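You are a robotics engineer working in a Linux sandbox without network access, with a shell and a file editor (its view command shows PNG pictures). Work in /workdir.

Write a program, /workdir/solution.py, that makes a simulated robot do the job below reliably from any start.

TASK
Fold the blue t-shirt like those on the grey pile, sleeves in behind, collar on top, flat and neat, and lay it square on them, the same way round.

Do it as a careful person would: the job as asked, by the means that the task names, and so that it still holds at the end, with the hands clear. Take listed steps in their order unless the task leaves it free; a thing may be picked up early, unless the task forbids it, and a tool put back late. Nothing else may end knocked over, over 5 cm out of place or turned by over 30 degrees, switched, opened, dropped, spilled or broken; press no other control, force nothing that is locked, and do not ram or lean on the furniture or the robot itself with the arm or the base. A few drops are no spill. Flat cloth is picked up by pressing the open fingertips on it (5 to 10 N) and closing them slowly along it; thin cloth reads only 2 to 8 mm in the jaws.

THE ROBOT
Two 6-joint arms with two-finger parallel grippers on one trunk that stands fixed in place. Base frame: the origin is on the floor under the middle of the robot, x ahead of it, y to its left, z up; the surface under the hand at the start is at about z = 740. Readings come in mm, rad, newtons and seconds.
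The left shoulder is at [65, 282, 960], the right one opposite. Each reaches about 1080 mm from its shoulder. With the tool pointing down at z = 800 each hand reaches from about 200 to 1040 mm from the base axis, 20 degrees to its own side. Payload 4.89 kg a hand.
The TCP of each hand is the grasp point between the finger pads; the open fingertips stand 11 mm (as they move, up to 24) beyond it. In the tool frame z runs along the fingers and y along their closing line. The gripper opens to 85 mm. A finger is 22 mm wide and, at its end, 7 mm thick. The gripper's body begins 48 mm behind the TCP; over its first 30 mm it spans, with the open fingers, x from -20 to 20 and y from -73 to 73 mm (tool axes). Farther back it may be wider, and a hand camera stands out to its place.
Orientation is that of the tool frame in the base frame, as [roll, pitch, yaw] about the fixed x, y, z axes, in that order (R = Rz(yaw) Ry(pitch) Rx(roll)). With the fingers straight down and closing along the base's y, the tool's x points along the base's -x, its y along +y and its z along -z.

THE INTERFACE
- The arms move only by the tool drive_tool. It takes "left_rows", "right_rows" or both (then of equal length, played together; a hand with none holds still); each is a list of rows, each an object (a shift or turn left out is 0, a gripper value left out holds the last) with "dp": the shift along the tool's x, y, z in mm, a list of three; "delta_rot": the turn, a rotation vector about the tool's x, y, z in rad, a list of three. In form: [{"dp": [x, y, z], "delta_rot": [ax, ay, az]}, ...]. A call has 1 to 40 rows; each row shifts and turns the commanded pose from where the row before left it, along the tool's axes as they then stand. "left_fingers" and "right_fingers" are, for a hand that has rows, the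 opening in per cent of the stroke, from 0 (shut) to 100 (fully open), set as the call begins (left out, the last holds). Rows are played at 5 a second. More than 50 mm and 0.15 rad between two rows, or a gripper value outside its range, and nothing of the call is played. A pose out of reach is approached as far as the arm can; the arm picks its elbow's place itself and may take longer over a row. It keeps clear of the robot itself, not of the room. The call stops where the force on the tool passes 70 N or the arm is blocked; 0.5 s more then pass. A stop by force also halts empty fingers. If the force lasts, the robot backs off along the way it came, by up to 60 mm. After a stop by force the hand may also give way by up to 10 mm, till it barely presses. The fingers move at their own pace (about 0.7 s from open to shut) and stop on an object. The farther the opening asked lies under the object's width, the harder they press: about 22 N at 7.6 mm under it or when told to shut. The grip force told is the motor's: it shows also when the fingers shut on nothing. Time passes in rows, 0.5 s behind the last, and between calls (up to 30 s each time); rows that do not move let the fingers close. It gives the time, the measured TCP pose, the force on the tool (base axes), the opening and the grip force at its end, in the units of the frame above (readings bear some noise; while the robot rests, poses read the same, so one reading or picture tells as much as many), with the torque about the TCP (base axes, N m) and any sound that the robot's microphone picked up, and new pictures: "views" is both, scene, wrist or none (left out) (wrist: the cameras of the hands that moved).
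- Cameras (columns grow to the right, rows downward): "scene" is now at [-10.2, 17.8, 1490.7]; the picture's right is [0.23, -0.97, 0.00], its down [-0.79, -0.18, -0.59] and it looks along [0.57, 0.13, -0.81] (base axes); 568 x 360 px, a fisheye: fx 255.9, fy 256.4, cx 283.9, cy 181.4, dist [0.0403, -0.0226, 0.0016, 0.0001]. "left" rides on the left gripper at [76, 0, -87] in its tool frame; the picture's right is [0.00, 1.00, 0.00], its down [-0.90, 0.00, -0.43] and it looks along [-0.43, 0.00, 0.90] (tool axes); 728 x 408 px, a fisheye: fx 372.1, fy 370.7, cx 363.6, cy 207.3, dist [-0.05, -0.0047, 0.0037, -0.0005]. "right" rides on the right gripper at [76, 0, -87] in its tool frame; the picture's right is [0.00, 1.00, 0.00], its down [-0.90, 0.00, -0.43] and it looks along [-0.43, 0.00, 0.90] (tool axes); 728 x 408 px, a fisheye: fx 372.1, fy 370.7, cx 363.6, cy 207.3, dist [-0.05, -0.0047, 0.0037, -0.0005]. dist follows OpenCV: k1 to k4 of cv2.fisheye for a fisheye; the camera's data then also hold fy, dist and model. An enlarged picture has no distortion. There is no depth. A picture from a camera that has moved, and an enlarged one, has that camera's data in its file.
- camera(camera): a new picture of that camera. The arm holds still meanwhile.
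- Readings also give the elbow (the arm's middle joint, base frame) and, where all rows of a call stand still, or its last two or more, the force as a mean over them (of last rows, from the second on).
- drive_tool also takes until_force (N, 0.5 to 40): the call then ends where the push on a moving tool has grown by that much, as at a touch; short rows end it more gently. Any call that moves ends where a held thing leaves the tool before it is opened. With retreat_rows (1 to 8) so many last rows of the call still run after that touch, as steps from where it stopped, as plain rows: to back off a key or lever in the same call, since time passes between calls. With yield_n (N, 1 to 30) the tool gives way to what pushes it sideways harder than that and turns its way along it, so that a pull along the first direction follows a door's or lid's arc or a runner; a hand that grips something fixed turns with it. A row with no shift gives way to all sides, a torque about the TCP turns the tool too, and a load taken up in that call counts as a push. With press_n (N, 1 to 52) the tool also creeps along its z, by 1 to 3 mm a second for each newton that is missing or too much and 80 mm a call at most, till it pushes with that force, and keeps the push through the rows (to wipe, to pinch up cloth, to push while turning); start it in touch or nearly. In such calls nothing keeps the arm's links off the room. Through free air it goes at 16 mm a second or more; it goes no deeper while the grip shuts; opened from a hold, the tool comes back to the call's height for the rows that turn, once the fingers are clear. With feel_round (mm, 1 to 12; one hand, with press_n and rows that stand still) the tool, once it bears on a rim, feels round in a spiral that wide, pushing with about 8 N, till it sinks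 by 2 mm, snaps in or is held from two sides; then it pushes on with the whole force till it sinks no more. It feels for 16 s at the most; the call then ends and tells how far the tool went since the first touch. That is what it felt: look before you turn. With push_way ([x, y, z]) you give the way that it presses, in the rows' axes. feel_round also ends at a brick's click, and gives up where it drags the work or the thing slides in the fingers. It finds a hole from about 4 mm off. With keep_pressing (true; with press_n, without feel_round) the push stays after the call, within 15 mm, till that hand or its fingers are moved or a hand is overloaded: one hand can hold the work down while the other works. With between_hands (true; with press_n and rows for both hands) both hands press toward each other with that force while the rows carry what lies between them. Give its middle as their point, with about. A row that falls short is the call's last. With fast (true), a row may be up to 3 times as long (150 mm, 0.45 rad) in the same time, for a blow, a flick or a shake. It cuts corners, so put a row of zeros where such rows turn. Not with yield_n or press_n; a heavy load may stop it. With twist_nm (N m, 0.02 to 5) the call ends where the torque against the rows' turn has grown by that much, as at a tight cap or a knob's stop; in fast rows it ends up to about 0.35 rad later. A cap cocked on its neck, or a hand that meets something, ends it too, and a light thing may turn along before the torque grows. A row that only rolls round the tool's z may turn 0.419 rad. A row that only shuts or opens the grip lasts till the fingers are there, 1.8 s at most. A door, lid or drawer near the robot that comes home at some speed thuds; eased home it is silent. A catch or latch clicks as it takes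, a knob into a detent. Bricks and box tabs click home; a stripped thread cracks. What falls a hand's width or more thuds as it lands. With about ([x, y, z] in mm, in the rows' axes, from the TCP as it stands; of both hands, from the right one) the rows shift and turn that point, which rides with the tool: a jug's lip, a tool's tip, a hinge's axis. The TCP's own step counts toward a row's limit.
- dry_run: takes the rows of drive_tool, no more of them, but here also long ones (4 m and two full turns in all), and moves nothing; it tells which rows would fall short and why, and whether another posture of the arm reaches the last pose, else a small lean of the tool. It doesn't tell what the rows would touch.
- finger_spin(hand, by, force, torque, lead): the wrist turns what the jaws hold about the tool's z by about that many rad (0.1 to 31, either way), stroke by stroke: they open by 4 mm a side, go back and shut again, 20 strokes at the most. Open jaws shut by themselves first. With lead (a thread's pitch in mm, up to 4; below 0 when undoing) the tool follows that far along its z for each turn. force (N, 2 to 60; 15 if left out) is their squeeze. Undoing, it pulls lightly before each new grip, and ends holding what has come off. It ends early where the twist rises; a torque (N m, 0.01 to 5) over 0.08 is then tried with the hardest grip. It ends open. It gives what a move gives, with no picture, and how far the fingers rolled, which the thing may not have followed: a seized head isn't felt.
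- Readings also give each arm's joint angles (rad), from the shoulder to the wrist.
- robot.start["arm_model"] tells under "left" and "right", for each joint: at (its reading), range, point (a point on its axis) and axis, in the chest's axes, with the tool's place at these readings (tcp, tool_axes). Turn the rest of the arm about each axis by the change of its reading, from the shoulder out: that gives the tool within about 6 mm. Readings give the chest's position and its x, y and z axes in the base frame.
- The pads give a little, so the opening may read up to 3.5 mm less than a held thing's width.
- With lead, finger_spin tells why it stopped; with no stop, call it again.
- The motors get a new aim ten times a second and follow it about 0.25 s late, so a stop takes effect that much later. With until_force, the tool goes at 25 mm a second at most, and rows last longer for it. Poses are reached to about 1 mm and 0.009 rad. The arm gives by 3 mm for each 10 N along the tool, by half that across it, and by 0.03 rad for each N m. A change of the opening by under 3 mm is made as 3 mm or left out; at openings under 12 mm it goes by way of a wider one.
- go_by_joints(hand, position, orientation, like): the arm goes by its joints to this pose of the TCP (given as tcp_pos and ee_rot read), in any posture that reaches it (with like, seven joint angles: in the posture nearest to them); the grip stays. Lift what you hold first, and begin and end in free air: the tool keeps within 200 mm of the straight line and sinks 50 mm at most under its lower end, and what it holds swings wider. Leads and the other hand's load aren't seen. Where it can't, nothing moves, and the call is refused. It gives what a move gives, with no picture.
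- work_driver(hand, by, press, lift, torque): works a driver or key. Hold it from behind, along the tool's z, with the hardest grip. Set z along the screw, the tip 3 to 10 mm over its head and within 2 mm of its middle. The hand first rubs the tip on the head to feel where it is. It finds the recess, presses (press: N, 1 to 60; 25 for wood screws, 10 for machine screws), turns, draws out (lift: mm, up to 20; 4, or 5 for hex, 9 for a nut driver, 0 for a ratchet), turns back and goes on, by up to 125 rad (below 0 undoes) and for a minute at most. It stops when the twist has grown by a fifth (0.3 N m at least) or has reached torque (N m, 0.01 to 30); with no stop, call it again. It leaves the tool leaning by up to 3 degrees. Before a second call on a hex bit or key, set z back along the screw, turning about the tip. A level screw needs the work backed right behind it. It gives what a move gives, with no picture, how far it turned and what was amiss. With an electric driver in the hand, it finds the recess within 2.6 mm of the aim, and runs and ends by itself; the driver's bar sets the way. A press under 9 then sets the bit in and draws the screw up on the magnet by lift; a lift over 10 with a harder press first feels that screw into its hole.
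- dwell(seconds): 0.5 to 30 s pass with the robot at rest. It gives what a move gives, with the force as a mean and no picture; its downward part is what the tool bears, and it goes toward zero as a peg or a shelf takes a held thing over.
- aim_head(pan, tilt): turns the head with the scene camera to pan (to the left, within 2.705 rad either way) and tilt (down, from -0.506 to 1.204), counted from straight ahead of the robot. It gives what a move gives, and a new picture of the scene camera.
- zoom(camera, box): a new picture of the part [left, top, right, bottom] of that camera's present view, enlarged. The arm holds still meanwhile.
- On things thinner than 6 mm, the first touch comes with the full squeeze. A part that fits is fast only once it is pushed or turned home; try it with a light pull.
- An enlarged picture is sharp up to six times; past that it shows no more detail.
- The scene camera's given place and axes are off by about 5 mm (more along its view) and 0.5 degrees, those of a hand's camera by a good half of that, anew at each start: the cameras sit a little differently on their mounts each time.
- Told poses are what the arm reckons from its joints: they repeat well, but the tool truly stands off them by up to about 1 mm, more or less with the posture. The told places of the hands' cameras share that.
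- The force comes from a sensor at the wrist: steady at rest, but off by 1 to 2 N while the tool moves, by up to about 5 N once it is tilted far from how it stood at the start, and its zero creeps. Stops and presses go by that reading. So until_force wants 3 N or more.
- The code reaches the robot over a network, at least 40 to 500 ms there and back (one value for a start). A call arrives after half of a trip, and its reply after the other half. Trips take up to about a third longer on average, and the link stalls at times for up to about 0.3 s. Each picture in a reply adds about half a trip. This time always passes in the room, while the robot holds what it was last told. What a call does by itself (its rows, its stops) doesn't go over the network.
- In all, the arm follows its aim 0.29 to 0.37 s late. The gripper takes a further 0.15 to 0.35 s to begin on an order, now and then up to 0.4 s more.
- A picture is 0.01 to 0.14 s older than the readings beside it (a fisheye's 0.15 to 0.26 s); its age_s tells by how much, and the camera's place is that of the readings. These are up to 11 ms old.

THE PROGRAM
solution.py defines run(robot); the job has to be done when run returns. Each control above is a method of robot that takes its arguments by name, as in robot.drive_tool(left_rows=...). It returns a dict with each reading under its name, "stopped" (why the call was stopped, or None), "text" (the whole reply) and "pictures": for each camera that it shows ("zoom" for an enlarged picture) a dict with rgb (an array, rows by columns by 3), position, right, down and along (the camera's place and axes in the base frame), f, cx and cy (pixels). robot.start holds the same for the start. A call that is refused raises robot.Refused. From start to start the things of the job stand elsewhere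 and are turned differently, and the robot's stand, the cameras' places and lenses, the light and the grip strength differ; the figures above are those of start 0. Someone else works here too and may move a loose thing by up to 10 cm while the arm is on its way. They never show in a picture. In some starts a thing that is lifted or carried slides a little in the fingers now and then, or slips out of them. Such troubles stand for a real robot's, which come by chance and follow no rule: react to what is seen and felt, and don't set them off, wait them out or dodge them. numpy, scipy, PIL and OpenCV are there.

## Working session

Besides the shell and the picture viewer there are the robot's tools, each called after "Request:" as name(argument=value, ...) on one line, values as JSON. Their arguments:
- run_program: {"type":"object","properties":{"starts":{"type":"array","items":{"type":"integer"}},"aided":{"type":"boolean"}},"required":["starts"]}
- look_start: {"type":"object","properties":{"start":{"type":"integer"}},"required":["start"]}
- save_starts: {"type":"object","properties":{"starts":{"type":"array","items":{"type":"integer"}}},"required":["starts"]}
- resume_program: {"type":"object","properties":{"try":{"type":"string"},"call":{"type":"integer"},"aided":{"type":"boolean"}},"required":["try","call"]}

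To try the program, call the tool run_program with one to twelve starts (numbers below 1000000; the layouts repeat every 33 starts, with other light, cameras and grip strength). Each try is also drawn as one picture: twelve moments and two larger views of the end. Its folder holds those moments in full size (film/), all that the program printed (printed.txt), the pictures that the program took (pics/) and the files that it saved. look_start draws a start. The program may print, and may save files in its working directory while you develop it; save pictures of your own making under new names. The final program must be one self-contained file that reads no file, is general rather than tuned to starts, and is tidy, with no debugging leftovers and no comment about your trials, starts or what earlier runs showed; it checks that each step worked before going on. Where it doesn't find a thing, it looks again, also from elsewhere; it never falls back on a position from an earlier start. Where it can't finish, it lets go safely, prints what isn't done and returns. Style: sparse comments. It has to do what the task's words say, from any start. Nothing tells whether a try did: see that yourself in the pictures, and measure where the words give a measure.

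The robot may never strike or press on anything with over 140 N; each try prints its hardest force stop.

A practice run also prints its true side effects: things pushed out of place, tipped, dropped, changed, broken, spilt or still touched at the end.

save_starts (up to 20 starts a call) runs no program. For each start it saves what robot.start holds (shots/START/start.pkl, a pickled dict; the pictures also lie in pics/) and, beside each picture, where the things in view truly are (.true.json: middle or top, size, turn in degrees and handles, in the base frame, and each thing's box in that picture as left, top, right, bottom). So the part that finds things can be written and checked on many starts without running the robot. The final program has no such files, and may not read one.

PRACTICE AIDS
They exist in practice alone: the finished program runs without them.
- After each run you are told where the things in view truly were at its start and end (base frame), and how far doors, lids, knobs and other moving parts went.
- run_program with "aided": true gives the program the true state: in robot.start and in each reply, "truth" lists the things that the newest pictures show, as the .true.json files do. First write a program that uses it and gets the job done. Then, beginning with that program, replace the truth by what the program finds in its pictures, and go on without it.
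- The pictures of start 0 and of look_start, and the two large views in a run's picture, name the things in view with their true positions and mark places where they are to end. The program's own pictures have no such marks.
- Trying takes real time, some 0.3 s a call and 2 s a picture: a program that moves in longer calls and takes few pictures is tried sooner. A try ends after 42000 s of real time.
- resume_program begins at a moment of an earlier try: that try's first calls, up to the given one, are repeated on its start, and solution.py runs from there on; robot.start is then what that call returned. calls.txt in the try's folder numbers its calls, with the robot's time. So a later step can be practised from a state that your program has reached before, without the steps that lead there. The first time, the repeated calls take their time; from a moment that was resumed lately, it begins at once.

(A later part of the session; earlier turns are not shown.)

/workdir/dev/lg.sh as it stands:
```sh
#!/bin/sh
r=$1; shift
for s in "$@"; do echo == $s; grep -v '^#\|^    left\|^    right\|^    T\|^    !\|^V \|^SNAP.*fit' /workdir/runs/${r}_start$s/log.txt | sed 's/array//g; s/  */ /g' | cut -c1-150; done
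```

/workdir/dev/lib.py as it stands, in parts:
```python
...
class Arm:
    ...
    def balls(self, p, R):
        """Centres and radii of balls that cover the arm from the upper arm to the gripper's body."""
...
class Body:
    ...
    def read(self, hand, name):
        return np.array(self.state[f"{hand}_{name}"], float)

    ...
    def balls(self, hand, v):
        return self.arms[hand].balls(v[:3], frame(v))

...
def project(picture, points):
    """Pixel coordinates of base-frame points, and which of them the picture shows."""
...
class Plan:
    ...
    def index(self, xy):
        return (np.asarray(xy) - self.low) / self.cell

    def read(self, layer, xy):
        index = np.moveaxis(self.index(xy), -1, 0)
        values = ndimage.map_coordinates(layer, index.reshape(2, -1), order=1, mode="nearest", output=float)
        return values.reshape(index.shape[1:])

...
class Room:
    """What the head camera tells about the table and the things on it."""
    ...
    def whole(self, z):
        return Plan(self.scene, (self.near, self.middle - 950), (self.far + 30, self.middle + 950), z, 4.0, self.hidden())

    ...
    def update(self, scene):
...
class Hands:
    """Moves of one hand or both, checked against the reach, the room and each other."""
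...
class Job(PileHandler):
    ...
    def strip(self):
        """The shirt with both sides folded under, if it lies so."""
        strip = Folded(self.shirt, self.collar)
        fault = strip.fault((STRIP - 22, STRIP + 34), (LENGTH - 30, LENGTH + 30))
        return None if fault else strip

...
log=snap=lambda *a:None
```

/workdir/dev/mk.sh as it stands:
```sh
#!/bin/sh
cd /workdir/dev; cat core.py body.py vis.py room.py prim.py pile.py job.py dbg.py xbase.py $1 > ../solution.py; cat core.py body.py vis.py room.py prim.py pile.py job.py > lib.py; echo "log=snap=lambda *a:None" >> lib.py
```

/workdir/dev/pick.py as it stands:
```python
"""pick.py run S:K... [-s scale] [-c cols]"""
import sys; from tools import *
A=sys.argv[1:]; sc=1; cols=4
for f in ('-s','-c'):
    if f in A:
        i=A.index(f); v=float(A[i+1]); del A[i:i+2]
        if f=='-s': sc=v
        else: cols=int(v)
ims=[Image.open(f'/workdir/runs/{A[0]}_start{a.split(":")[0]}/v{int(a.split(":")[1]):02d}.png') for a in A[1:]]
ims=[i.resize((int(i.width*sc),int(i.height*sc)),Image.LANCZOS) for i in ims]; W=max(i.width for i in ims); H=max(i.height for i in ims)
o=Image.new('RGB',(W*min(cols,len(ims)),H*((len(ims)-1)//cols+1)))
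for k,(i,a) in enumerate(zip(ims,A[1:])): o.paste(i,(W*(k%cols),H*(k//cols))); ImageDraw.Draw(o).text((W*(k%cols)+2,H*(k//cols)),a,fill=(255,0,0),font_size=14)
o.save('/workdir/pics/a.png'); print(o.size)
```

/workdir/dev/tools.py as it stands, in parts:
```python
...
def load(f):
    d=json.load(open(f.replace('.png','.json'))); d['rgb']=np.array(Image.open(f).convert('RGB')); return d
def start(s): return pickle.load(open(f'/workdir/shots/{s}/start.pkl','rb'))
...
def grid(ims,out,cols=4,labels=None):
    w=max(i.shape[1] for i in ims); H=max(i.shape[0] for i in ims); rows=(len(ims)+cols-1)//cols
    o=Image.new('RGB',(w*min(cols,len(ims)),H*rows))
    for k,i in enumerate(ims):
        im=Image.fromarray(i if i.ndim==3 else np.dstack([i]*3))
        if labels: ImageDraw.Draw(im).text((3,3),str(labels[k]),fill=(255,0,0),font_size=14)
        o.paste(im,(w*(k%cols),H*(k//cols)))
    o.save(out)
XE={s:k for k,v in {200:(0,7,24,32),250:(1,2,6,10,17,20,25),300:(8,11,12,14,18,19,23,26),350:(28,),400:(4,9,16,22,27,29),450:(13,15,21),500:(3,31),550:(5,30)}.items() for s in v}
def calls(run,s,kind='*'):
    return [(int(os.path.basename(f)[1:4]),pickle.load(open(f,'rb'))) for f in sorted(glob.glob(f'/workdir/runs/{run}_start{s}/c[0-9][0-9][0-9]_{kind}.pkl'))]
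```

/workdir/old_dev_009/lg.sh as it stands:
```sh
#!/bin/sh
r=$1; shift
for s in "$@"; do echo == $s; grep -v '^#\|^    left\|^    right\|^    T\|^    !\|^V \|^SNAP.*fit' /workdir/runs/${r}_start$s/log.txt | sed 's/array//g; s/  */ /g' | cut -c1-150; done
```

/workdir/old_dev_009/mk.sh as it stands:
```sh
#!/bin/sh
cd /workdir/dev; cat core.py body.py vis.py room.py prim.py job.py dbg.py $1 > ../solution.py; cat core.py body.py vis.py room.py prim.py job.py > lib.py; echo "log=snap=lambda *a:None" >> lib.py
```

View /workdir/pics/a.png

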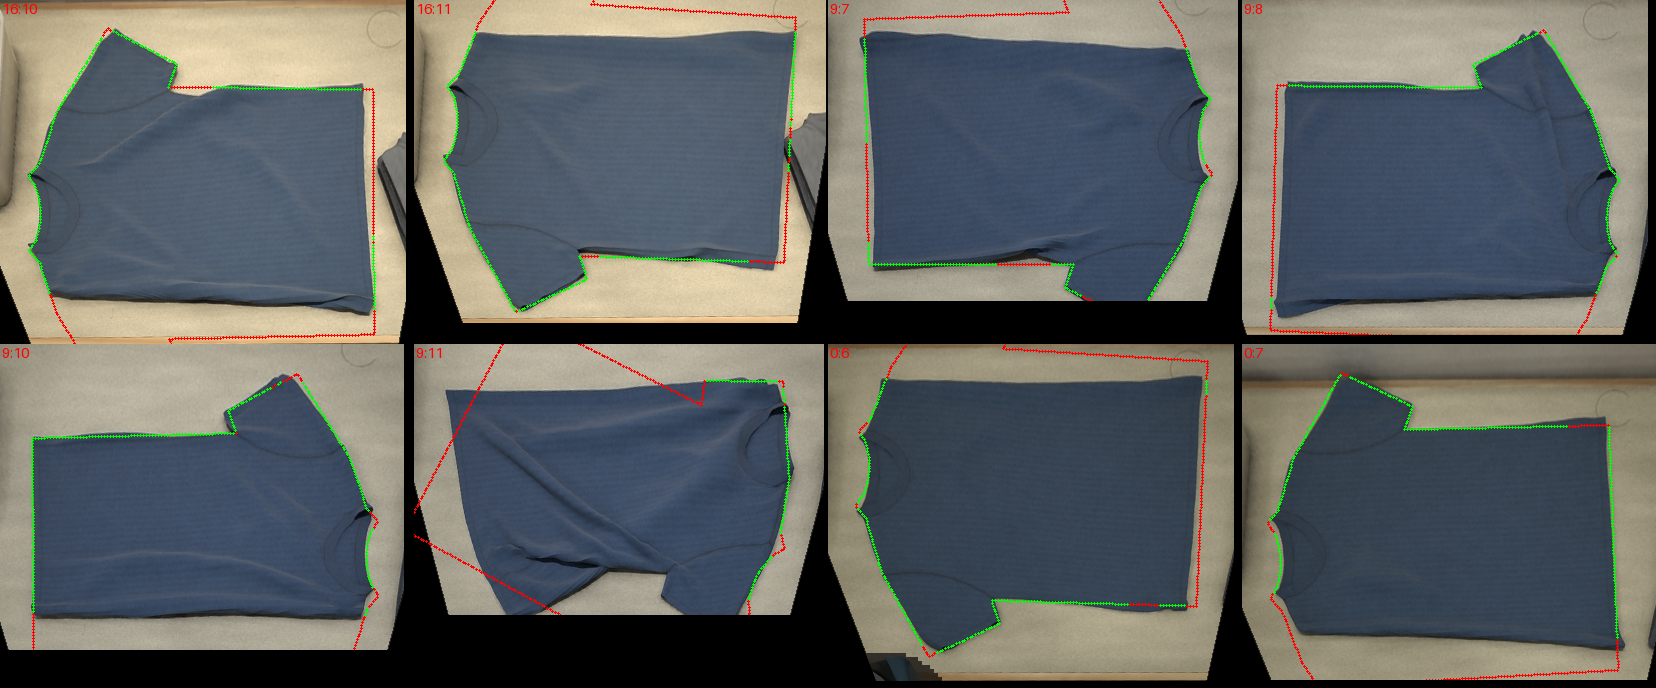

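```bash
cd /workdir/dev; grep -B22 -A6 'AGAIN stopped' ../runs/023_start30/log.txt | grep -v '^    T\|^    ! $' | cut -c1-210 | tail -26; tail -42 ../runs/023_start9/log.txt | grep -v '^    ! $' | cut -c1-170 | head -34
```

```text
    left [726.9, 183.0, 772.1] F [-0.7, 1.2, 1.7] w 4.4 g 26.0
#42 drive_tool {'left_rows': 10, 'right_rows': 10, 'views': 'scene', 'left_fingers': 37.65, 'fast': True} real 42/1574 clock 104.9
    left [421.6, 379.3, 1270.4] F [-0.3, 0.5, 0.0] w 32.5 g 0.1
    right [380.0, -329.3, 1269.9] F [-0.1, -0.2, -0.2] w 60.8 g 0.2
#43 zoom {'camera': 'scene', 'box': [132, 120, 299, 180]} real 1/1575 clock None
SNAP 7 look error [0. 0.]
SNAP 7 fit error [0. 0.]
   merit 0.19 area 110
   lay 1 204 [1013.59  309.23] [1059.77 -459.38] back 560 lean 0.0 0.4 0.0 0.4 0.0 0.3 0.3 0.6
#44 drive_tool {'left_rows': 7, 'right_rows': 7, 'views': 'wrist', 'left_fingers': 49.41, 'right_fingers': 49.41, 'fast': True} real 3/1578 clock 108.1
    left [809.7, 904.9, 972.8] F [0.1, -0.2, 0.4] w 42.4 g 0.0
    right [699.0, 173.0, 976.0] F [-0.1, 0.2, 0.0] w 41.6 g 0.1
   tip [-4.91 -3.69]
   tip [-0.71  5.13]
#45 drive_tool {'left_rows': 4, 'right_rows': 4, 'fast': True} real 9/1587 clock 109.8
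    left [809.3, 904.8, 831.2] F [-0.3, -0.8, 5.1] w 42.8 g 0.9
    right [697.6, 182.5, 834.5] F [0.7, 0.0, -0.6] w 41.6 g 0.1
    ! stopped in row 4 (left hand): the force on the tool passed its limit at 146 N (the readings are from after the stop); the commanded pose is now the measured one
AGAIN stopped in row 4 (left hand): the force on the tool passed its limit at 146 N (the readings are from after the stop); the commanded pose is now the measured one
#46 drive_tool {'left_rows': 11, 'right_rows': 11, 'views': 'scene', 'right_fingers': 70.59, 'left_fingers': 70.59, 'fast': True} real 3/1591 clock 113.7
    left [423.0, 378.2, 1272.5] F [-0.4, 0.9, 0.3] w 60.4 g 0.1
    right [378.7, -330.9, 1269.3] F [0.0, 0.1, 0.0] w 60.8 g 0.1
#47 zoom {'camera': 'scene', 'box': [132, 120, 299, 180]} real 1/1592 clock None
SNAP 8 look error [0. 0.]
    left [962.4, 229.4, 767.2] F [1.4, -0.4, 9.5] w 6.4 g 6.8
    right [484.8, 240.3, 768.3] F [-1.0, -0.8, 8.3] w 2.8 g 8.8
    T [[375, -197, 705], [471, 260, 756], [960, 232, 767], [772, -330, 750]] neck [920, -136, 746] open 0.81 top 782.0
#122 drive_tool {'left_rows': 2, 'right_rows': 2, 'right_fingers': 0, 'left_fingers': 0} real 22/4148 clock 325.1
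    left [960.9, 231.2, 767.5] F [0.5, -1.3, 3.9] w 6.4 g 6.2
    right [485.6, 240.2, 768.8] F [0.0, 0.3, 1.0] w 2.8 g 8.7
    T [[375, -197, 705], [472, 259, 756], [959, 234, 767], [772, -330, 750]] neck [920, -136, 746] open 0.81 top 782.0
   lay 1 -4 [956.77 370.68] [ 920.79 -228.24] back 689 lean 0.0 0.0 0.0 0.0 0.3 0.0 0.4 0.0
#123 drive_tool {'left_rows': 12, 'right_rows': 12, 'fast': True} real 26/4175 clock 326.6
    left [961.1, 231.0, 845.6] F [-0.6, 0.1, -0.5] w 6.0 g 5.1
    right [485.8, 240.0, 833.0] F [0.8, 0.3, -0.4] w 2.8 g 8.8
    ! right hand out of reach, approached as far as the arm can: row 2 (row 2: the arm would meet the other arm; short by 15.0 mm and 0.0 rad)
    T [[375, -186, 707], [472, 259, 820], [959, 234, 845], [772, -322, 752]] neck [918, -123, 746] open 0.8 top 846.0
#124 drive_tool {'left_rows': 40, 'right_rows': 40, 'until_force': 3.0} real 301/4476 clock 346.8
    left [614.8, 386.6, 1134.1] F [0.1, -1.1, -0.5] w 6.0 g 5.1
    right [352.8, -42.6, 1126.6] F [0.8, 1.6, -0.5] w 2.8 g 8.7
    T [[428, -207, 742], [333, -37, 1109], [612, 387, 1135], [790, 56, 755]] neck [699, 277, 785] open 0.43 top 1135.0
#125 drive_tool {'left_rows': 39, 'right_rows': 39, 'until_force': 3.0} real 56/4532 clock 350.6
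    left [567.8, 409.0, 1171.4] F [-1.3, -3.0, -0.7] w 6.0 g 5.5
    right [336.0, -78.7, 1166.2] F [1.4, 2.9, -0.5] w 2.8 g 8.7
    ! stopped in row 7 (right hand): the force on the tool changed by as much as was asked; the commanded pose now lies on the row's line, as far along as the tool got
    T [[359, -127, 696], [316, -76, 1148], [565, 408, 1172], [731, 148, 756]] neck [599, 314, 817] open 0.29 top 1172.0
   span 526
   lay 1 -14 [968.78 274.27] [ 968.78 -251.84] back 690 lean 0.2 0.0 0.2 0.0 0.3 0.0 0.4 0.1
#126 drive_tool {'left_rows': 20, 'right_rows': 20, 'fast': True} real 23/4555 clock 352.4
    left [343.5, 302.7, 1357.9] F [-0.1, -2.4, -0.8] w 6.0 g 5.2
    right [289.7, -216.8, 1364.6] F [0.6, 2.4, -1.0] w 2.8 g 8.7
    ! left hand out of reach, approached as far as the arm can: row 4 (row 4: joint 6 at its end (1 is at the shoulder); short by 12.0 mm and 0.035 rad)
    T [[233, -262, 891], [273, -226, 1345], [342, 301, 1358], [337, 202, 713]] neck [346, 253, 989] open 0.15 top 1359.0
#127 drive_tool {'left_rows': 13, 'right_rows': 13, 'views': 'scene', 'right_fingers': 37.65, 'left_fingers': 37.65, 'fast': True} real 53/4609 clock 356.4
    left [420.8, 380.4, 1270.4] F [0.3, 0.0, 0.2] w 32.0 g 0.1
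    right [379.7, -331.1, 1270.5] F [0.4, 0.6, -0.2] w 31.5 g 0.2
    T [[407, -177, 2], [307, -152, 4], [254, -20, 50], [599, 262, 15]] neck [376, 243, 12] open 0.29 top 63.0
#128 aim_head {'pan': -0.03, 'tilt': 0.87} real 18/4626 clock 357.9
```

```bash
cd /workdir/dev; grep -h 'out of reach, appr' ../runs/023_start*/log.txt ../runs/010_start*/log.txt | sed 's/.*! //; s/approached as far as the arm can//' | cut -c1-150 | sort | uniq -c | sort -rn | head -20; grep -h -A3 'dry_run' ../runs/00[78]*/log.txt | cut -c1-260 | head -12; cat > map.py <<'EOF'
"""map.py run S:K... : room maps at snapshots"""
import sys,re; from tools import *; import lib as S
ims=[];A=sys.argv[2:]
for a in A:
    s,k=map(int,a.split(':')); d=pickle.load(open(f'/workdir/runs/{sys.argv[1]}_start{s}/v{k:02d}.pkl','rb'))
    class R: start=start(s%33)
    b=S.Body(R); b.now=dict(S.Hands.PARKED); r=S.Room(R,b); r.near=XE[s%33]; r.far=r.near+700; r.middle=R.start['left_tcp_pos'][1]*0+json.load(open(f'/workdir/shots/{s%33}/pics/000_scene.true.json'))['things'][0]['centre'][1]
    r.update(d['scene']); p=r.whole(S.TUB_TOP-5); im=p.rgb.copy(); im[~p.seen]//=3; im[abs(r.from_other)<3]=(255,0,0); im[abs(r.from_pile)<3]=(0,255,0)
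    ims.append(im[::-1,::-1])
grid(ims,'/workdir/pics/a.png',3,A)
EOF
rm -f ../pics/a.png; python map.py 023 30:2 30:6 30:7 5:7 16:9 8:16 9:7 1:5 4:9
```

```text
      1 right hand out of reach, : row 4 (row 4: the arm would meet the other arm; short by 14.0 mm and 0.0 rad)
      1 right hand out of reach, : row 2 (row 2: the arm would meet the other arm; short by 15.0 mm and 0.0 rad)
      1 left hand out of reach, : row 4 (row 4: joint 6 at its end (1 is at the shoulder); short by 12.0 mm and 0.035 rad)
      1 left hand out of reach, : row 1 (row 1: the arm would meet the other arm; short by 15.0 mm and 0.035 rad)
```

View /workdir/pics/a.png

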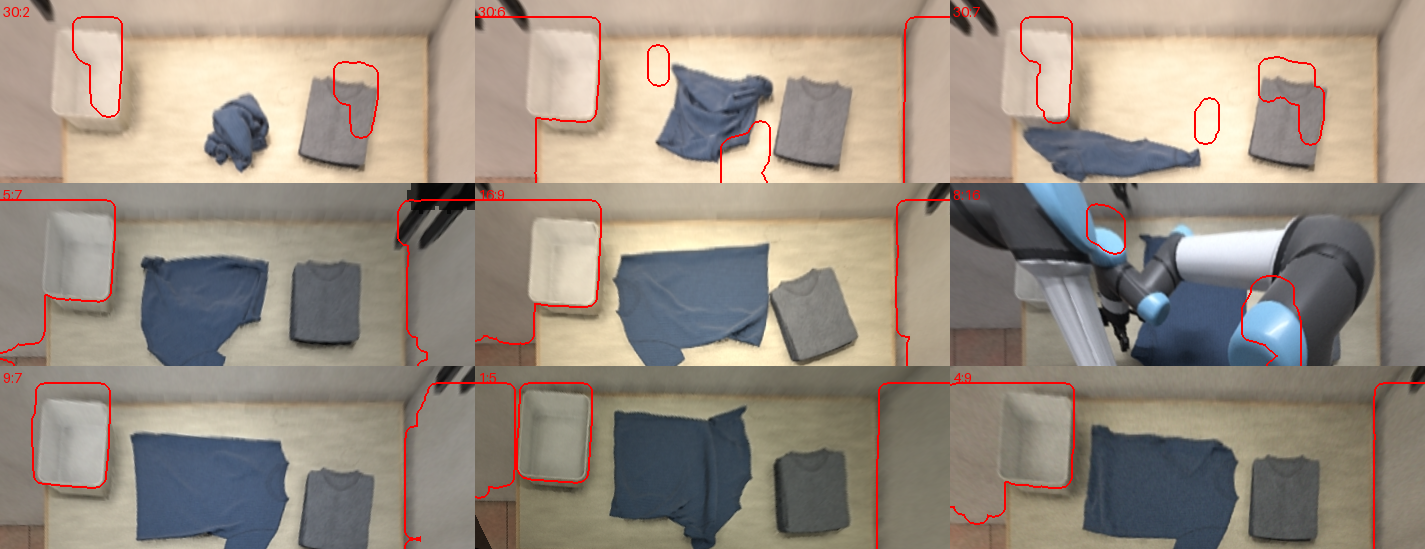

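```bash
cd /workdir/dev; cat > /tmp/e.py <<'EOF'
import sys; sys.path.insert(0,'/workdir/dev')
from tools import *; import lib as S
for s,k in ((30,2),(30,6),(16,9),(1,5),(9,7)):
    d=pickle.load(open(f'/workdir/runs/023_start{s}/v{k:02d}.pkl','rb')); pic=d['scene']; xe=XE[s]; tc={30:150,1:-450}.get(s,0)
    def px(x,y,z):
        u,v,_=S.project(pic,np.array([[x,y,z]])); return pic['rgb'][int(v[0])-1:int(v[0])+2,int(u[0])-1:int(u[0])+2].reshape(-1,3).mean(0)
    f=lambda c:f'{c.round().astype(int)} {np.log(c[0]+4)/2+np.log(c[1]+4)/2-np.log(c[2]+4):.2f}'
    print(s,k,'table',*[f(px(xe+a,tc+b,740)) for a,b in((60,600),(620,300),(60,-700),(620,-300))],'| tub',*[f(px(xe+a,tc+b,810)) for a,b in((350,600),(500,700))])
import glob
for s in range(33):
    pic=start(s)['pictures']['scene']; print(s,f"{np.mean(pic['rgb'].max(2)>=253):.2f}",end='; ')
EOF
python /tmp/e.py; cat tools.py
```

```text
30 2 table [236 214 181] 0.21 [252 230 197] 0.20 [220 195 164] 0.23 [232 208 176] 0.22 | tub [235 218 201] 0.12 [198 181 165] 0.14
30 6 table [236 213 181] 0.21 [251 229 196] 0.20 [220 196 164] 0.23 [231 207 175] 0.22 | tub [235 218 201] 0.12 [198 181 165] 0.13
16 9 table [222 204 167] 0.24 [246 226 186] 0.23 [203 187 151] 0.25 [222 204 168] 0.23 | tub [230 218 195] 0.14 [194 184 164] 0.14
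1 5 table [132 126 101] 0.24 [94 99 93] 0.04 [135 126  99] 0.26 [141 136 109] 0.23 | tub [151 149 133] 0.12 [126 124 109] 0.13
9 7 table [184 177 158] 0.13 [197 190 169] 0.13 [161 156 138] 0.14 [176 170 152] 0.13 | tub [186 185 179] 0.03 [155 153 148] 0.04
0 0.00; 1 0.00; 2 0.02; 3 0.00; 4 0.00; 5 0.00; 6 0.01; 7 0.00; 8 0.00; 9 0.00; 10 0.00; 11 0.00; 12 0.00; 13 0.01; 14 0.00; 15 0.00; 16 0.06; 17 0.02; 18 0.00; 19 0.00; 20 0.03; 21 0.00; 22 0.04; 23 0.00; 24 0.00; 25 0.00; 26 0.00; 27 0.00; 28 0.01; 29 0.00; 30 0.02; 31 0.00; 32 0.00; import json,pickle,glob,os,re,numpy as np,cv2
from PIL import Image,ImageDraw
np.set_printoptions(precision=2,suppress=True,linewidth=200)
def load(f):
    d=json.load(open(f.replace('.png','.json'))); d['rgb']=np.array(Image.open(f).convert('RGB')); return d
def start(s): return pickle.load(open(f'/workdir/shots/{s}/start.pkl','rb'))
def show(rgb): return np.ascontiguousarray(rgb[::-1,::-1])
def grid(ims,out,cols=4,labels=None):
    w=max(i.shape[1] for i in ims); H=max(i.shape[0] for i in ims); rows=(len(ims)+cols-1)//cols
    o=Image.new('RGB',(w*min(cols,len(ims)),H*rows))
    for k,i in enumerate(ims):
        im=Image.fromarray(i if i.ndim==3 else np.dstack([i]*3))
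        if labels: ImageDraw.Draw(im).text((3,3),str(labels[k]),fill=(255,0,0),font_size=14)
        o.paste(im,(w*(k%cols),H*(k//cols)))
    o.save(out)
XE={s:k for k,v in {200:(0,7,24,32),250:(1,2,6,10,17,20,25),300:(8,11,12,14,18,19,23,26),350:(28,),400:(4,9,16,22,27,29),450:(13,15,21),500:(3,31),550:(5,30)}.items() for s in v}
def calls(run,s,kind='*'):
    return [(int(os.path.basename(f)[1:4]),pickle.load(open(f,'rb'))) for f in sorted(glob.glob(f'/workdir/runs/{run}_start{s}/c[0-9][0-9][0-9]_{kind}.pkl'))]
```

```bash
cd /workdir/dev; sh lg.sh 023 5 | grep -v 'seam\|widths' | sed -n '/SNAP 4/,/SNAP 13/p' | cut -c1-120;  sh lg.sh 023 1 | tail -22 | cut -c1-130; rm -f ../pics/a.png; python pick.py 023 5:4 5:5 5:6 5:7 5:11 5:12 30:4 30:10 -s 0.8
```

```text
SNAP 4 look error [0. 0.]
 merit 0.25 area 237
 lay 1 60 [1031.36 271.59] [1031.36 -328.41] back 690 lean 0.0 0.0 0.0 0.0 0.0 0.0 0.3 0.3
 tip [ 1.38 -2.4 ]
 tip [-10.42 -3.48]
 lay 1 60 [1031.36 271.59] [1031.36 -328.41] back 690 lean 0.0 0.0 0.0 0.0 0.0 0.0 0.3 0.3
 span 437
 lay 1 63 [1031.36 219.97] [1031.36 -216.79] back 690 lean 0.0 0.0 0.0 0.0 0.0 0.0 0.4 0.4
SNAP 5 look error [0. 0.]
 merit 0.31 area 246
 side -1 flip True top right going -1.0 [[81.0, 185.0], [668.0, 212.0]]
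 lay -1.0 188 [552.36 285.33] [ 579.36 -302.15] back 475 lean 1.0 1.2 1.0 1.2 0.0 0.0 0.0 0.0
 reg [11.02 -6.13] 183 0.99
 tip [-18.25 2.6 ]
 lay -1.0 188 [552.36 285.33] [ 579.36 -302.15] back 475 lean 1.0 1.2 1.0 1.2 0.0 0.0 0.0 0.0
 span 530
 lay -1.0 193 [552.36 266.22] [ 579.36 -263.04] back 475 lean 1.0 1.3 1.0 1.3 0.0 0.0 0.0 0.0
SNAP 6 look error [11.02 -6.13]
 merit 0.35 area 224
 lay 1 62 [1031.36 261.59] [1031.36 -338.41] back 690 lean 0.0 0.0 0.0 0.0 0.0 0.0 0.3 0.3
 tip [-14.13 4. ]
 tip [-3.04 -2.79]
 lay 1 62 [1031.36 261.59] [1031.36 -338.41] back 690 lean 0.0 0.0 0.0 0.0 0.0 0.0 0.3 0.3
 span 553
 lay 1 55 [1031.36 247.87] [1031.36 -304.69] back 690 lean 0.0 0.0 0.0 0.0 0.0 0.0 0.3 0.3
SNAP 7 look error [11.02 -6.13]
 merit 0.29 area 225
 lay 1 62 [1031.36 271.59] [1031.36 -328.41] back 690 lean 0.0 0.0 0.0 0.0 0.0 0.0 0.3 0.3
 tip [-5.7 -1.15]
AGAIN the shirt is not where it was seen
SNAP 8 look error [11.02 -6.13]
 merit 0.29 area 225
 lay 1 62 [1031.36 271.59] [1031.36 -328.41] back 690 lean 0.0 0.0 0.0 0.0 0.0 0.0 0.3 0.3
 tip [-5.48 -0.96]
 lay 1 62 [1031.36 271.59] [1031.36 -328.41] back 690 lean 0.0 0.0 0.0 0.0 0.0 0.0 0.3 0.3
 span 545
 lay 1 56 [1031.36 244.22] [1031.36 -301.04] back 690 lean 0.0 0.0 0.0 0.0 0.0 0.0 0.3 0.3
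SNAP 9 look error [11.02 -6.13]
 merit 0.29 area 222
 lay 1 62 [1031.36 271.59] [1031.36 -328.41] back 690 lean 0.0 0.0 0.0 0.0 0.0 0.0 0.3 0.3
 tip [-0.45 -2.42]
AGAIN the shirt is not where it was seen
SNAP 10 look error [11.02 -6.13]
 merit 0.3 area 222
 lay 1 62 [1031.36 271.59] [1031.36 -328.41] back 690 lean 0.0 0.0 0.0 0.0 0.0 0.0 0.3 0.3
 tip [ -0.94 -24.46]
 tip [-1.7 -4.34]
 lay 1 62 [1031.36 271.59] [1031.36 -328.41] back 690 lean 0.0 0.0 0.0 0.0 0.0 0.0 0.3 0.3
 span 586
 lay 1 59 [1031.36 264.64] [1031.36 -321.46] back 690 lean 0.0 0.0 0.0 0.0 0.0 0.0 0.3 0.3
SNAP 11 look error [11.02 -6.13]
 merit 0.29 area 221
 lay 1 62 [1031.36 261.59] [1031.36 -338.41] back 690 lean 0.0 0.0 0.0 0.0 0.0 0.0 0.3 0.3
 tip [-13.18 8.52]
 tip [ -6.82 -15.85]
 lay 1 62 [1031.36 261.59] [1031.36 -338.41] back 690 lean 0.0 0.0 0.0 0.0 0.0 0.0 0.3 0.3
 span 589
 lay 1 60 [1031.36 256.28] [1031.36 -333.1 ] back 690 lean 0.0 0.0 0.0 0.0 0.0 0.0 0.3 0.3
SNAP 12 look error [11.02 -6.13]
 merit 0.35 area 227
AGAIN the shirt is not where it was seen
SNAP 13 look error [11.02 -6.13]
SNAP 10 look error [ -8.57 -13.98]
SNAP 11 top at call 91
 folded [475. -76.] [1. 0.02] size 263 374 ext 279 374 fill 0.898 notch 18 peaks [ 73. -67.]
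 pile [ 514.16 -897.75] [1. 0.09] 280 356 16
 push right [-44. 500.] lean [ 0.02 -0.25]
 pile [ 466.61 -396.99] [0.99 0.13] 272 356 17
 carry [315. -20.] [ 317. -140.] [ 467. -397.] [0.99 0.13] 250 [ 0. -0.1] [-0. 0.] [ 0.8 -0. ] [-0. 0.] [-0.1 -0.1] [-0.1 -0. ]
 reg [ 1.8 -4.15] 168 0.96
 reg [ 0.53 -1.84] 170 0.98
 held 7.9 6.8
SNAP 12 look error [ -7.4 -16.97]
SNAP 13 top at call 107
 folded [ 481. -392.] [0.99 0.13] size 271 370 ext 288 366 fill 0.91 notch 10 peaks [ 84. -55.]
PLACED edges [ 6. -4. 7. -13.] ang 0.3
END None
 push right [-17. -2.] lean [-0.59 -0.08]
 push right [-21. -3.] lean [-0.59 -0.08]
 push right [-20. -3.] lean [-0.59 -0.08]
 push right [-19. -3.] lean [-0.59 -0.08]
HOME False [-45.23 501.49]
SNAP 14 top at call 120
 folded [ 467. -394.] [0.99 0.14] size 271 370 ext 288 363 fill 0.914 notch 8 peaks [ 85. -59.]
(1420, 490)
```

View /workdir/pics/a.png

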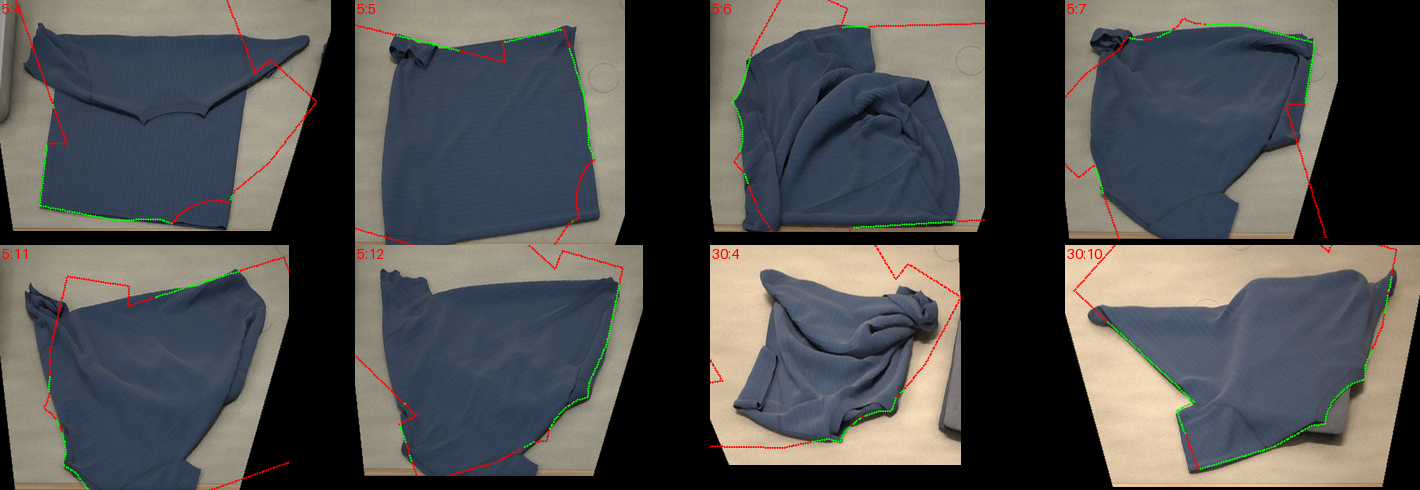

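```bash
cd /workdir/dev; cat > held.py <<'EOF'
"""held.py runs: what each spreading step held"""
import sys,re,ast,glob,numpy as np
for run in sys.argv[1:]:
  for d in sorted(glob.glob(f'/workdir/runs/{run}_start*'),key=lambda d:int(d.split('start')[1])):
    out=[];P={};kind='L';span='';hold='';last=''
    for l in open(d+'/log.txt'):
        if l.startswith('#'): P={}; last=l
        m=re.match(r'    (left|right) \[(.*?)\] F .* w (\S+)',l)
        if m: P[m[1]]=(np.array(m[2].split(','),float),float(m[3]))
        if l.startswith('    T ') and P:
            T=np.array(ast.literal_eval(l[6:l.index(' neck')])+[ast.literal_eval(l[l.index('neck')+5:l.index(' open')])])
            H=[p for p,w in P.values() if w<16]
            if H and (not hold or max(p[2] for p in H)>1000) and not span:
                hold='+'.join(f"{'hHsSn'[np.argmin(np.linalg.norm(T-p,axis=1))]}{np.linalg.norm(T-p,axis=1).min():.0f}" for p in H)
        if l.startswith('   lay 1 '): kind='E'
        if l.startswith('   side'): kind='S'
        if l.startswith('   tuck') or l.startswith('   carry'): kind='T'
        if l.startswith('   span'): span=l.split()[1]
        if l.startswith('AGAIN'): span+='!'
        if l.startswith('   merit'):
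            if hold: out.append(f'{kind}({hold}{"/"+span if span else ""}){l.split()[1][1:]}' if kind in 'LE' else kind+l.split()[1][1:])
            kind='L';span='';hold=''
    print(d.split('start')[1],*out)
EOF
python held.py 010 023
```

```text
0 L(h33).22 E(s32+h58/715).57 S.45 S.4 S.43 S.47 S.49
2 L(h35).23 L(n75).3 E(S29+H127/674).4 E(S25+h29/557).4 S.6 S.63 S.66
4 L(h32).2 L(s56).14 E(h30+s44/692).54 S.45 S.64 S.63 S.54
6 L(h34).28 E(s25+h44/681).19 L(s21).2 E(h26+s22/755).51 S.45 S.68 S.58
8 L(h31).19 E(s25+h54/729).59 S.44 S.52 S.52 S.52
9 L(h32).15 E(n93+h36/713).16 E(S33+h26/531).44 S.54 S.38 S.53 S.25
10 L(h35).23 E(s31+h27/652).24 E(s27+H13/574).45 S.67 S.61
12 L(h30).2 E(n47+h51/751).28 E(s30+H33/559).6 S.28 E(h229+S168/669).65 S.52 S.6
13 L(h33).14 E(s52+h58/681).53 S.5 S.61 S.63 S.57
14 L(h30).23 E(s29+h40/730).44 E(s18+n716/734!).16 L(s8).25 E(h74+s11/716).62 S.36 E(s35+S181/536).28
16 L(h21).19 L(h25).23 L(h31).13 L(n25).18 E(n50+H119/654).29 E(n33+H120/643).31 E(S28+h32/!).34
19 L(h34).18 E(s34+h51/695).64 S.47 S.46 S.55 S.67 S.57
0 L(h32).22 E(s28+h49/707).62 S.48 S.51 S.55 S.49 S.53 T.29 L(H282).29 E(H294+S33/537).25 E(H267+S20/538).28
1 L(h29).27 E(h27+s26/692).18 E(H45+s15/557).42 S.65 S.48 S.62
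2 L(h36).27 E(s30+h50/659).28 E(s31+H22/562).41 S.63 S.54 S.56
4 L(H716/!).27 L(s39).26 E(h122+s35/679).47 S.42 S.42 E(h61+S123/500).43 S.53 S.7 S.52 S.65 T.39 L(h69).26
5 L(h34).33 E(S108+s26/680).25 E(S78+h30/437).31 S.35 E(S61+h170/553).29 E(S36+h153/545).29 E(S29+h172/586).29 E(S25+h192/589).35 E(S22+h191/612).31 E(S20+h144/607).4
6 L(h34).28 E(s27+h74/669).28 E(s25+H24/558).43 S.65 S.53 T.36 L(S229).4 E(S215+s30/458).23 E(S274+s17/467).28 E(S259+s19/485).24 L(s28).29
8 L(h32).32 E(s32+h52/727).56 S.51 S.6 S.63 S.55 T.37 L(H51).36 E(h86+n83/671).26 E(h35+H22/461).28 E(h97+S106/!).29 L(S30).33
9 L(H95).25 E(H90+n72/676).27 E(H54+s25/580).46 S.53 S.53 S.63 S.55 S.57 S.37 E(s17+n101/469).31
13 L(h31).26 E(s34+h51/714).57 S.53 S.58 S.73 S.59 S.73 T.32 L(S255).29 E(S31+s262/493).29 E(S30+s256/522).25
14 L(h33).29 E(n18+h55/654).2 L(n22).3 E(n754+n32/!).23 E(n31+h180/672).25 E(s29+h34/769).59 S.51 S.54 S.53 S.74 S.59
16 L(h29).27 L(n40).26 L(h37).31 E(n47+h85/705).26 E(n82+H63/616).31 S.36 S.56 S.64 S.61 S.66 S.59 S.64 S.57 S.65
30 L(h32).26 E(H176+h40/396).25 E(H133+h64/!).23 L(s7).19 L(s28).19 E(h27+s25/793).55 S.46 S.57 S.51 S.68
```

```bash
cd /workdir/dev; cat > sides.py <<'EOF'
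"""sides.py runs: each side lay: holds, jaw widths, result"""
import sys,re,ast,glob,numpy as np
for run in sys.argv[1:]:
  for d in sorted(glob.glob(f'/workdir/runs/{run}_start*'),key=lambda d:int(d.split('start')[1])):
    cur=None;W={}
    for l in open(d+'/log.txt'):
        m=re.match(r'   side (\S+) flip (\S+) top (\S+) going (\S+) (.*)',l)
        if m: cur=dict(side=m[1],top=m[3],going=m[4],holds=ast.literal_eval(m[5]),w=[],res=[]); W={}
        m=re.match(r'    (left|right) \[(.*?)\] F .* w (\S+)',l)
        if m and cur and float(m[3])<16: W[m[1]]=m[3]
        if cur and l.startswith('   merit'): cur['m']=l.split()[1]
        if cur and l.startswith('   widths'):
            cur['res'].append(np.array(l[l.index('[')+1:l.index(']')].split(),int))
            if len(cur['res'])==2:
                r=min(cur['res'],key=np.sum)
                if cur['holds'][1][1]<200: print(d.split('start')[1],'FOLD going',cur['going'],'hold',cur['holds'][0][1],'w top/hem',W.get(cur['top']),W.get('left' if cur['top']=='right' else 'right'),cur['m'],r[[0,4,8,12,15]])
                elif '-a' in sys.argv: print(d.split('start')[1],'lay w',W.get(cur['top']),W.get('left' if cur['top']=='right' else 'right'),cur['m'],end=' | ')
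                cur=None
EOF
python sides.py 010 023; python sides.py 023 -a | tr '|' '\n' | grep 'lay w' | awk '{printf "%s/%s ",$4,$5}'; for s in 0 1 2 4 6 8 13 14 30; do awk '/^   tuck/{f=1} f&&/ w [0-9]\./{w[$1]=$(NF-2)} f&&/SNAP/{printf "tuck %s %s; ", w["left"],w["right"]; exit}' ../runs/023_start$s/log.txt; done
```

```text
0 FOLD going 1.0 hold 143.0 w top/hem 4.0 4.0 0.49 [111 104  99 102 109]
2 FOLD going -1.0 hold 143.0 w top/hem 5.3 3.3 0.66 [128 119 121 124 123]
6 FOLD going 1.0 hold 143.0 w top/hem 4.4 5.2 0.58 [134 131 124 129 132]
8 FOLD going 1.0 hold 143.0 w top/hem 3.2 2.8 0.52 [126 123 121 122 128]
10 FOLD going -1.0 hold 143.0 w top/hem 4.0 4.0 0.61 [143 130 125 126 128]
12 FOLD going -1.0 hold 143.0 w top/hem 3.9 3.1 0.52 [134 122 118 130 135]
13 FOLD going -1.0 hold 143.0 w top/hem 5.2 4.8 0.63 [129 118 119 118 119]
13 FOLD going 1.0 hold 143.0 w top/hem 5.2 5.6 0.57 [159 143 132 133 135]
19 FOLD going 1.0 hold 143.0 w top/hem 3.1 2.8 0.57 [144 135 132 132 138]
0 FOLD going 1.0 hold 145.0 w top/hem 4.0 4.0 0.49 [109  97 101 107 111]
0 FOLD going -1.0 hold 145.0 w top/hem 3.6 3.6 0.53 [113 108 110 112 119]
1 FOLD going -1.0 hold 145.0 w top/hem 3.2 3.2 0.62 [125 116 110 119 115]
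2 FOLD going 1.0 hold 145.0 w top/hem 4.0 4.4 0.56 [129 114 109 130 139]
4 FOLD going -1.0 hold 145.0 w top/hem 4.3 3.1 0.65 [144 138 134 135 131]
6 FOLD going -1.0 hold 145.0 w top/hem 3.3 3.3 0.53 [136 124 120 125 127]
8 FOLD going 1.0 hold 145.0 w top/hem 5.2 5.2 0.55 [123 118 120 123 133]
9 FOLD going -1.0 hold 145.0 w top/hem 3.7 3.7 0.57 [117 110 108 113 109]
9 FOLD going 1.0 hold 145.0 w top/hem 3.7 2.3 0.37 [  0 102 259 243 116]
13 FOLD going 1.0 hold 145.0 w top/hem 3.2 2.8 0.59 [159 142 131 126 133]
13 FOLD going -1.0 hold 145.0 w top/hem 4.3 3.6 0.73 [135 126 131 132 132]
14 FOLD going 1.0 hold 145.0 w top/hem 3.5 4.1 0.59 [148 132 127 128 131]
30 FOLD going -1.0 hold 145.0 w top/hem 2.5 3.2 0.68 [126 123 119 117 115]
3.6/5.1 4.4/3.6 3.6/3.6 4.7/2.9 3.6/3.6 4.4/4.4 3.3/3.3 3.1/4.7 4.7/6.8 3.1/6.8 2.5/3.1 3.1/3.1 2.4/5.7 4.5/4.5 1.9/4.1 3.2/5.2 4.0/3.2 3.6/2.4 3.2/3.7 3.7/3.7 3.2/3.2 3.2/4.4 4.1/4.3 4.8/4.1 3.6/3.2 3.5/6.1 4.3/4.9 3.5/4.1 3.5/3.2 2.8/3.7 4.0/3.1 3.7/3.1 3.1/3.7 3.7/3.7 3.1/3.1 3.7/3.7 3.1/3.7 3.7/3.7 3.6/4.0 3.2/3.2 3.6/3.2 tuck 3.6 3.6; tuck 3.6 3.2; tuck 4.4 3.5; tuck 4.0 4.3; tuck 3.7 4.8; tuck 3.6 3.6; tuck 4.1 5.6; tuck 3.5 3.2; tuck 4.4 3.6; 
```

```bash
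cd /workdir/dev; cat x2.py try.sh; cat > /tmp/g.py <<'EOF'
import sys; sys.path.insert(0,'/workdir/dev')
from tools import *; import lib as S
from scipy.spatial.transform import Rotation as Ro
for d in sorted(glob.glob('/workdir/runs/0[12][03]_start*')):
    L=open(d+'/log.txt').read().split('\n'); s=int(d.split('start')[1])
    for i,l in enumerate(L):
        if 'would meet' in l or 'at its end' in l:
            j=i
            while not L[j].startswith('#'): j-=1
            print(d[-12:],*[x.strip()[:75] for x in L[j-4:i] if not x.startswith('    T')],sep='\n   ')
EOF
python /tmp/g.py; head -c 600 ../runs/023_start8/calls.txt
```

```text
def run(robot):
    robot = Spy(robot); V.update(TRY); log('V', V)
    job = Job(robot)
    try:
        job.look(job.room.survey(), TABLE + 6)
        finish(job)
    except (Again, Hopeless) as e:
        log('END', repr(e)); print(repr(e))


TRY = dict()
#!/bin/sh
cd /workdir/dev; sh mk.sh ${2:-x2.py}; echo "TRY = dict($1)" >> ../solution.py
1 1.6 s drive_tool
2 2.8 s aim_head
3 4.5 s aim_head
4 4.9 s zoom
5 7.1 s drive_tool
6 8.9 s drive_tool
7 9.3 s zoom
8 11.4 s drive_tool
9 13.2 s drive_tool
10 14.6 s drive_tool
11 18.3 s drive_tool
12 19.6 s drive_tool
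13 25.1 s drive_tool
14 28.1 s drive_tool
15 28.5 s zoom
16 30.6 s drive_tool
17 32.5 s drive_tool
18 34.0 s drive_tool
19 36.5 s drive_tool
20 37.8 s drive_tool
21 41.1 s drive_tool
22 44.5 s drive_tool
23 48.2 s drive_tool
24 51.0 s drive_tool
25 51.4 s zoom
26 51.9 s zoom
27 54.3 s drive_tool
28 57.1 s drive_tool
29 58.5 s drive_tool
30 65.0 s drive_tool
31 66.2 s drive_toolTraceback (most recent call last):
  File "/tmp/g.py", line 5, in <module>
    L=open(d+'/log.txt').read().split('\n'); s=int(d.split('start')[1])
      ~~~~^^^^^^^^^^^^^^
FileNotFoundError: [Errno 2] No such file or directory: '/workdir/runs/013_start8/log.txt'
```

```bash
cd /workdir/dev; sed -i "s#0\[12\]\[03\]_start\*#023_start*#" /tmp/g.py; python /tmp/g.py;  grep -A14 'AGAIN the shirt slipped' ../runs/023_start8/log.txt | grep -v '^    T' | cut -c1-160 | head -14; grep -B12 'AGAIN the shirt slipped' ../runs/023_start8/log.txt | grep -v '^    T' | cut -c1-160
```

```text
s/023_start8
   right [379.2, 307.4, 974.1] F [-0.1, 0.3, -1.1] w 42.4 g 0.0
   tip [7.49 0.27]
   tip [-9.56 -7.61]
   #121 drive_tool {'left_rows': 4, 'right_rows': 4, 'fast': True} real 1/4116
   left [876.2, 274.5, 911.1] F [-0.2, -0.1, 0.2] w 42.4 g 0.1
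   right [382.7, 308.4, 898.0] F [0.0, -0.4, -1.0] w 42.4 g 0.0
s/023_start8
   left [884.1, 274.1, 869.1] F [0.0, -0.7, 0.7] w 0.0 g 21.3
   right [374.4, 326.3, 851.6] F [0.4, 0.1, -0.6] w 0.0 g 21.1
   AGAIN the shirt slipped from the fingers
   #126 drive_tool {'left_rows': 11, 'right_rows': 11, 'views': 'scene', 'righ
   left [883.6, 273.8, 898.4] F [0.1, -0.2, 0.4] w 60.0 g 0.0
   right [375.3, 326.5, 867.9] F [-0.4, 0.2, -0.9] w 60.0 g 0.1
s/023_start9
   left [960.9, 231.2, 767.5] F [0.5, -1.3, 3.9] w 6.4 g 6.2
   right [485.6, 240.2, 768.8] F [0.0, 0.3, 1.0] w 2.8 g 8.7
   lay 1 -4 [956.77 370.68] [ 920.79 -228.24] back 689 lean 0.0 0.0 0.0 0.0 0.
   #123 drive_tool {'left_rows': 12, 'right_rows': 12, 'fast': True} real 26/4
   left [961.1, 231.0, 845.6] F [-0.6, 0.1, -0.5] w 6.0 g 5.1
   right [485.8, 240.0, 833.0] F [0.8, 0.3, -0.4] w 2.8 g 8.8
s/023_start9
   ! stopped in row 7 (right hand): the force on the tool changed by as much a
   span 526
   lay 1 -14 [968.78 274.27] [ 968.78 -251.84] back 690 lean 0.2 0.0 0.2 0.0 0
   #126 drive_tool {'left_rows': 20, 'right_rows': 20, 'fast': True} real 23/4
   left [343.5, 302.7, 1357.9] F [-0.1, -2.4, -0.8] w 6.0 g 5.2
   right [289.7, -216.8, 1364.6] F [0.6, 2.4, -1.0] w 2.8 g 8.7
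AGAIN the shirt slipped from the fingers
#126 drive_tool {'left_rows': 11, 'right_rows': 11, 'views': 'scene', 'right_fingers': 70.59, 'left_fingers': 70.59, 'fast': True} real 3/4123 clock 298.2
    left [883.6, 273.8, 898.4] F [0.1, -0.2, 0.4] w 60.0 g 0.0
    right [375.3, 326.5, 867.9] F [-0.4, 0.2, -0.9] w 60.0 g 0.1
    ! right hand out of reach, approached as far as the arm can: row 4 (row 4: the arm would meet the other arm; short by 14.0 mm and 0.0 rad)
#127 zoom {'camera': 'scene', 'box': [182, 155, 357, 285]} real 1/4124 clock None
SNAP 16 look error [-1.75 -1.3 ]
SNAP 16 fit error [-1.75 -1.3 ]
   merit 0.29 area 53
#128 drive_tool {'right_rows': 3, 'fast': True} real 1/4125 clock 300.2
    right [374.2, 86.3, 928.6] F [0.4, 0.4, -0.9] w 60.0 g 0.0
#129 drive_tool {'left_rows': 6, 'views': 'wrist', 'left_fingers': 49.41, 'fast': True} real 2/4127 clock 302.2
    left [378.8, 317.4, 973.4] F [0.0, -0.8, -0.7] w 42.0 g 0.1
#123 drive_tool {'left_rows': 3, 'right_rows': 3, 'press_n': 9.0} real 1/4118 clock 291.2
    left [879.9, 273.9, 890.1] F [-0.5, -0.6, 1.2] w 42.4 g 0.0
    right [378.4, 316.8, 876.6] F [-0.2, 0.1, -1.0] w 42.4 g 0.1
#124 drive_tool {'left_rows': 3, 'right_rows': 3, 'press_n': 9.0} real 1/4118 clock 292.6
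    left [881.7, 274.1, 881.3] F [0.0, -0.5, 0.4] w 42.4 g 0.0
    right [376.8, 321.6, 865.0] F [0.0, -0.1, -1.2] w 42.4 g 0.1
#125 drive_tool {'left_rows': 4, 'right_rows': 4, 'press_n': 9.0, 'right_fingers': 0, 'left_fingers': 0} real 2/4120 clock 294.9
    left [884.1, 274.1, 869.1] F [0.0, -0.7, 0.7] w 0.0 g 21.3
    right [374.4, 326.3, 851.6] F [0.4, 0.1, -0.6] w 0.0 g 21.1
AGAIN the shirt slipped from the fingers
```

```bash
cd /workdir/dev; cat > /tmp/g.py <<'EOF'
import sys; sys.path.insert(0,'/workdir/dev')
from tools import *; import lib as S
from scipy.spatial.transform import Rotation as Ro
from scipy.spatial.distance import cdist
def gap(s,st,dz=(0,0)):
    class R: start=start(s%33)
    b=S.Body(R); B=[b.arms[h].balls(np.array(st[h+'_tcp_pos'])+[0,0,z],Ro.from_euler('xyz',st[h+'_ee_rot']).as_matrix()) for h,z in zip(S.HANDS,dz)]
    D=cdist(B[0][0],B[1][0])-B[0][1][:,None]-B[1][1]; i,j=np.unravel_index(D.argmin(),D.shape)
    return round(D.min()),(int(i),int(B[0][1][i])),(int(j),int(B[1][1][j]))
for s,c in ((8,120),(8,126),(9,118)):
    st=min(calls('023',s,'drive_tool'),key=lambda x:abs(x[0]-c)); print(s,st[0],st[1]['state']['left_tcp_pos'],st[1]['state']['right_tcp_pos'],gap(s,st[1]['state']),gap(s,st[1]['state'],(-63,-76)),gap(s,st[1]['state'],(-128,-141)))
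out=[]
for s in (0,1,2,4,5,6,8,9,13,14,16,30):
    for c,d in calls('023',s,'drive_tool'):
        g=gap(s,d['state'])
        if g[0]<40: out.append((g,s,c))
print(sorted(out)[:24])
EOF
python /tmp/g.py
```

```text
8 120 [876.7, 277.0, 970.4] [379.2, 307.4, 974.1] (21, (20, 66), (40, 46)) (51, (20, 66), (40, 46)) (78, (20, 66), (40, 46))
8 126 [883.6, 273.8, 898.4] [375.3, 326.5, 867.9] (33, (20, 66), (40, 46)) (81, (13, 48), (40, 46)) (106, (12, 48), (40, 46))
9 118 [952.7, 232.7, 973.6] [479.2, 232.7, 971.9] (23, (20, 66), (51, 32)) (36, (20, 66), (38, 46)) (51, (20, 66), (40, 46))
[((14, (45, 42), (52, 32)), 14, 132), ((15, (45, 42), (52, 32)), 8, 85), ((16, (52, 32), (45, 42)), 1, 87), ((17, (52, 32), (44, 46)), 6, 91), ((18, (52, 32), (46, 42)), 2, 98), ((19, (51, 32), (44, 46)), 6, 86), ((20, (39, 46), (36, 46)), 13, 90), ((21, (20, 66), (40, 46)), 8, 120), ((23, (20, 66), (36, 46)), 5, 26), ((23, (20, 66), (51, 32)), 9, 118), ((23, (44, 46), (52, 32)), 2, 82), ((23, (52, 32), (46, 42)), 1, 80), ((24, (44, 46), (51, 32)), 6, 69), ((24, (44, 46), (52, 32)), 0, 97), ((24, (44, 46), (52, 32)), 8, 80), ((25, (44, 46), (51, 32)), 0, 91), ((25, (44, 46), (52, 32)), 2, 87), ((25, (45, 42), (52, 32)), 6, 75), ((25, (45, 42), (52, 32)), 14, 138), ((25, (52, 32), (44, 46)), 14, 149), ((28, (40, 46), (40, 46)), 1, 98), ((31, (52, 32), (44, 46)), 0, 108), ((33, (20, 66), (40, 46)), 8, 126), ((33, (40, 46), (20, 66)), 9, 107)]
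```

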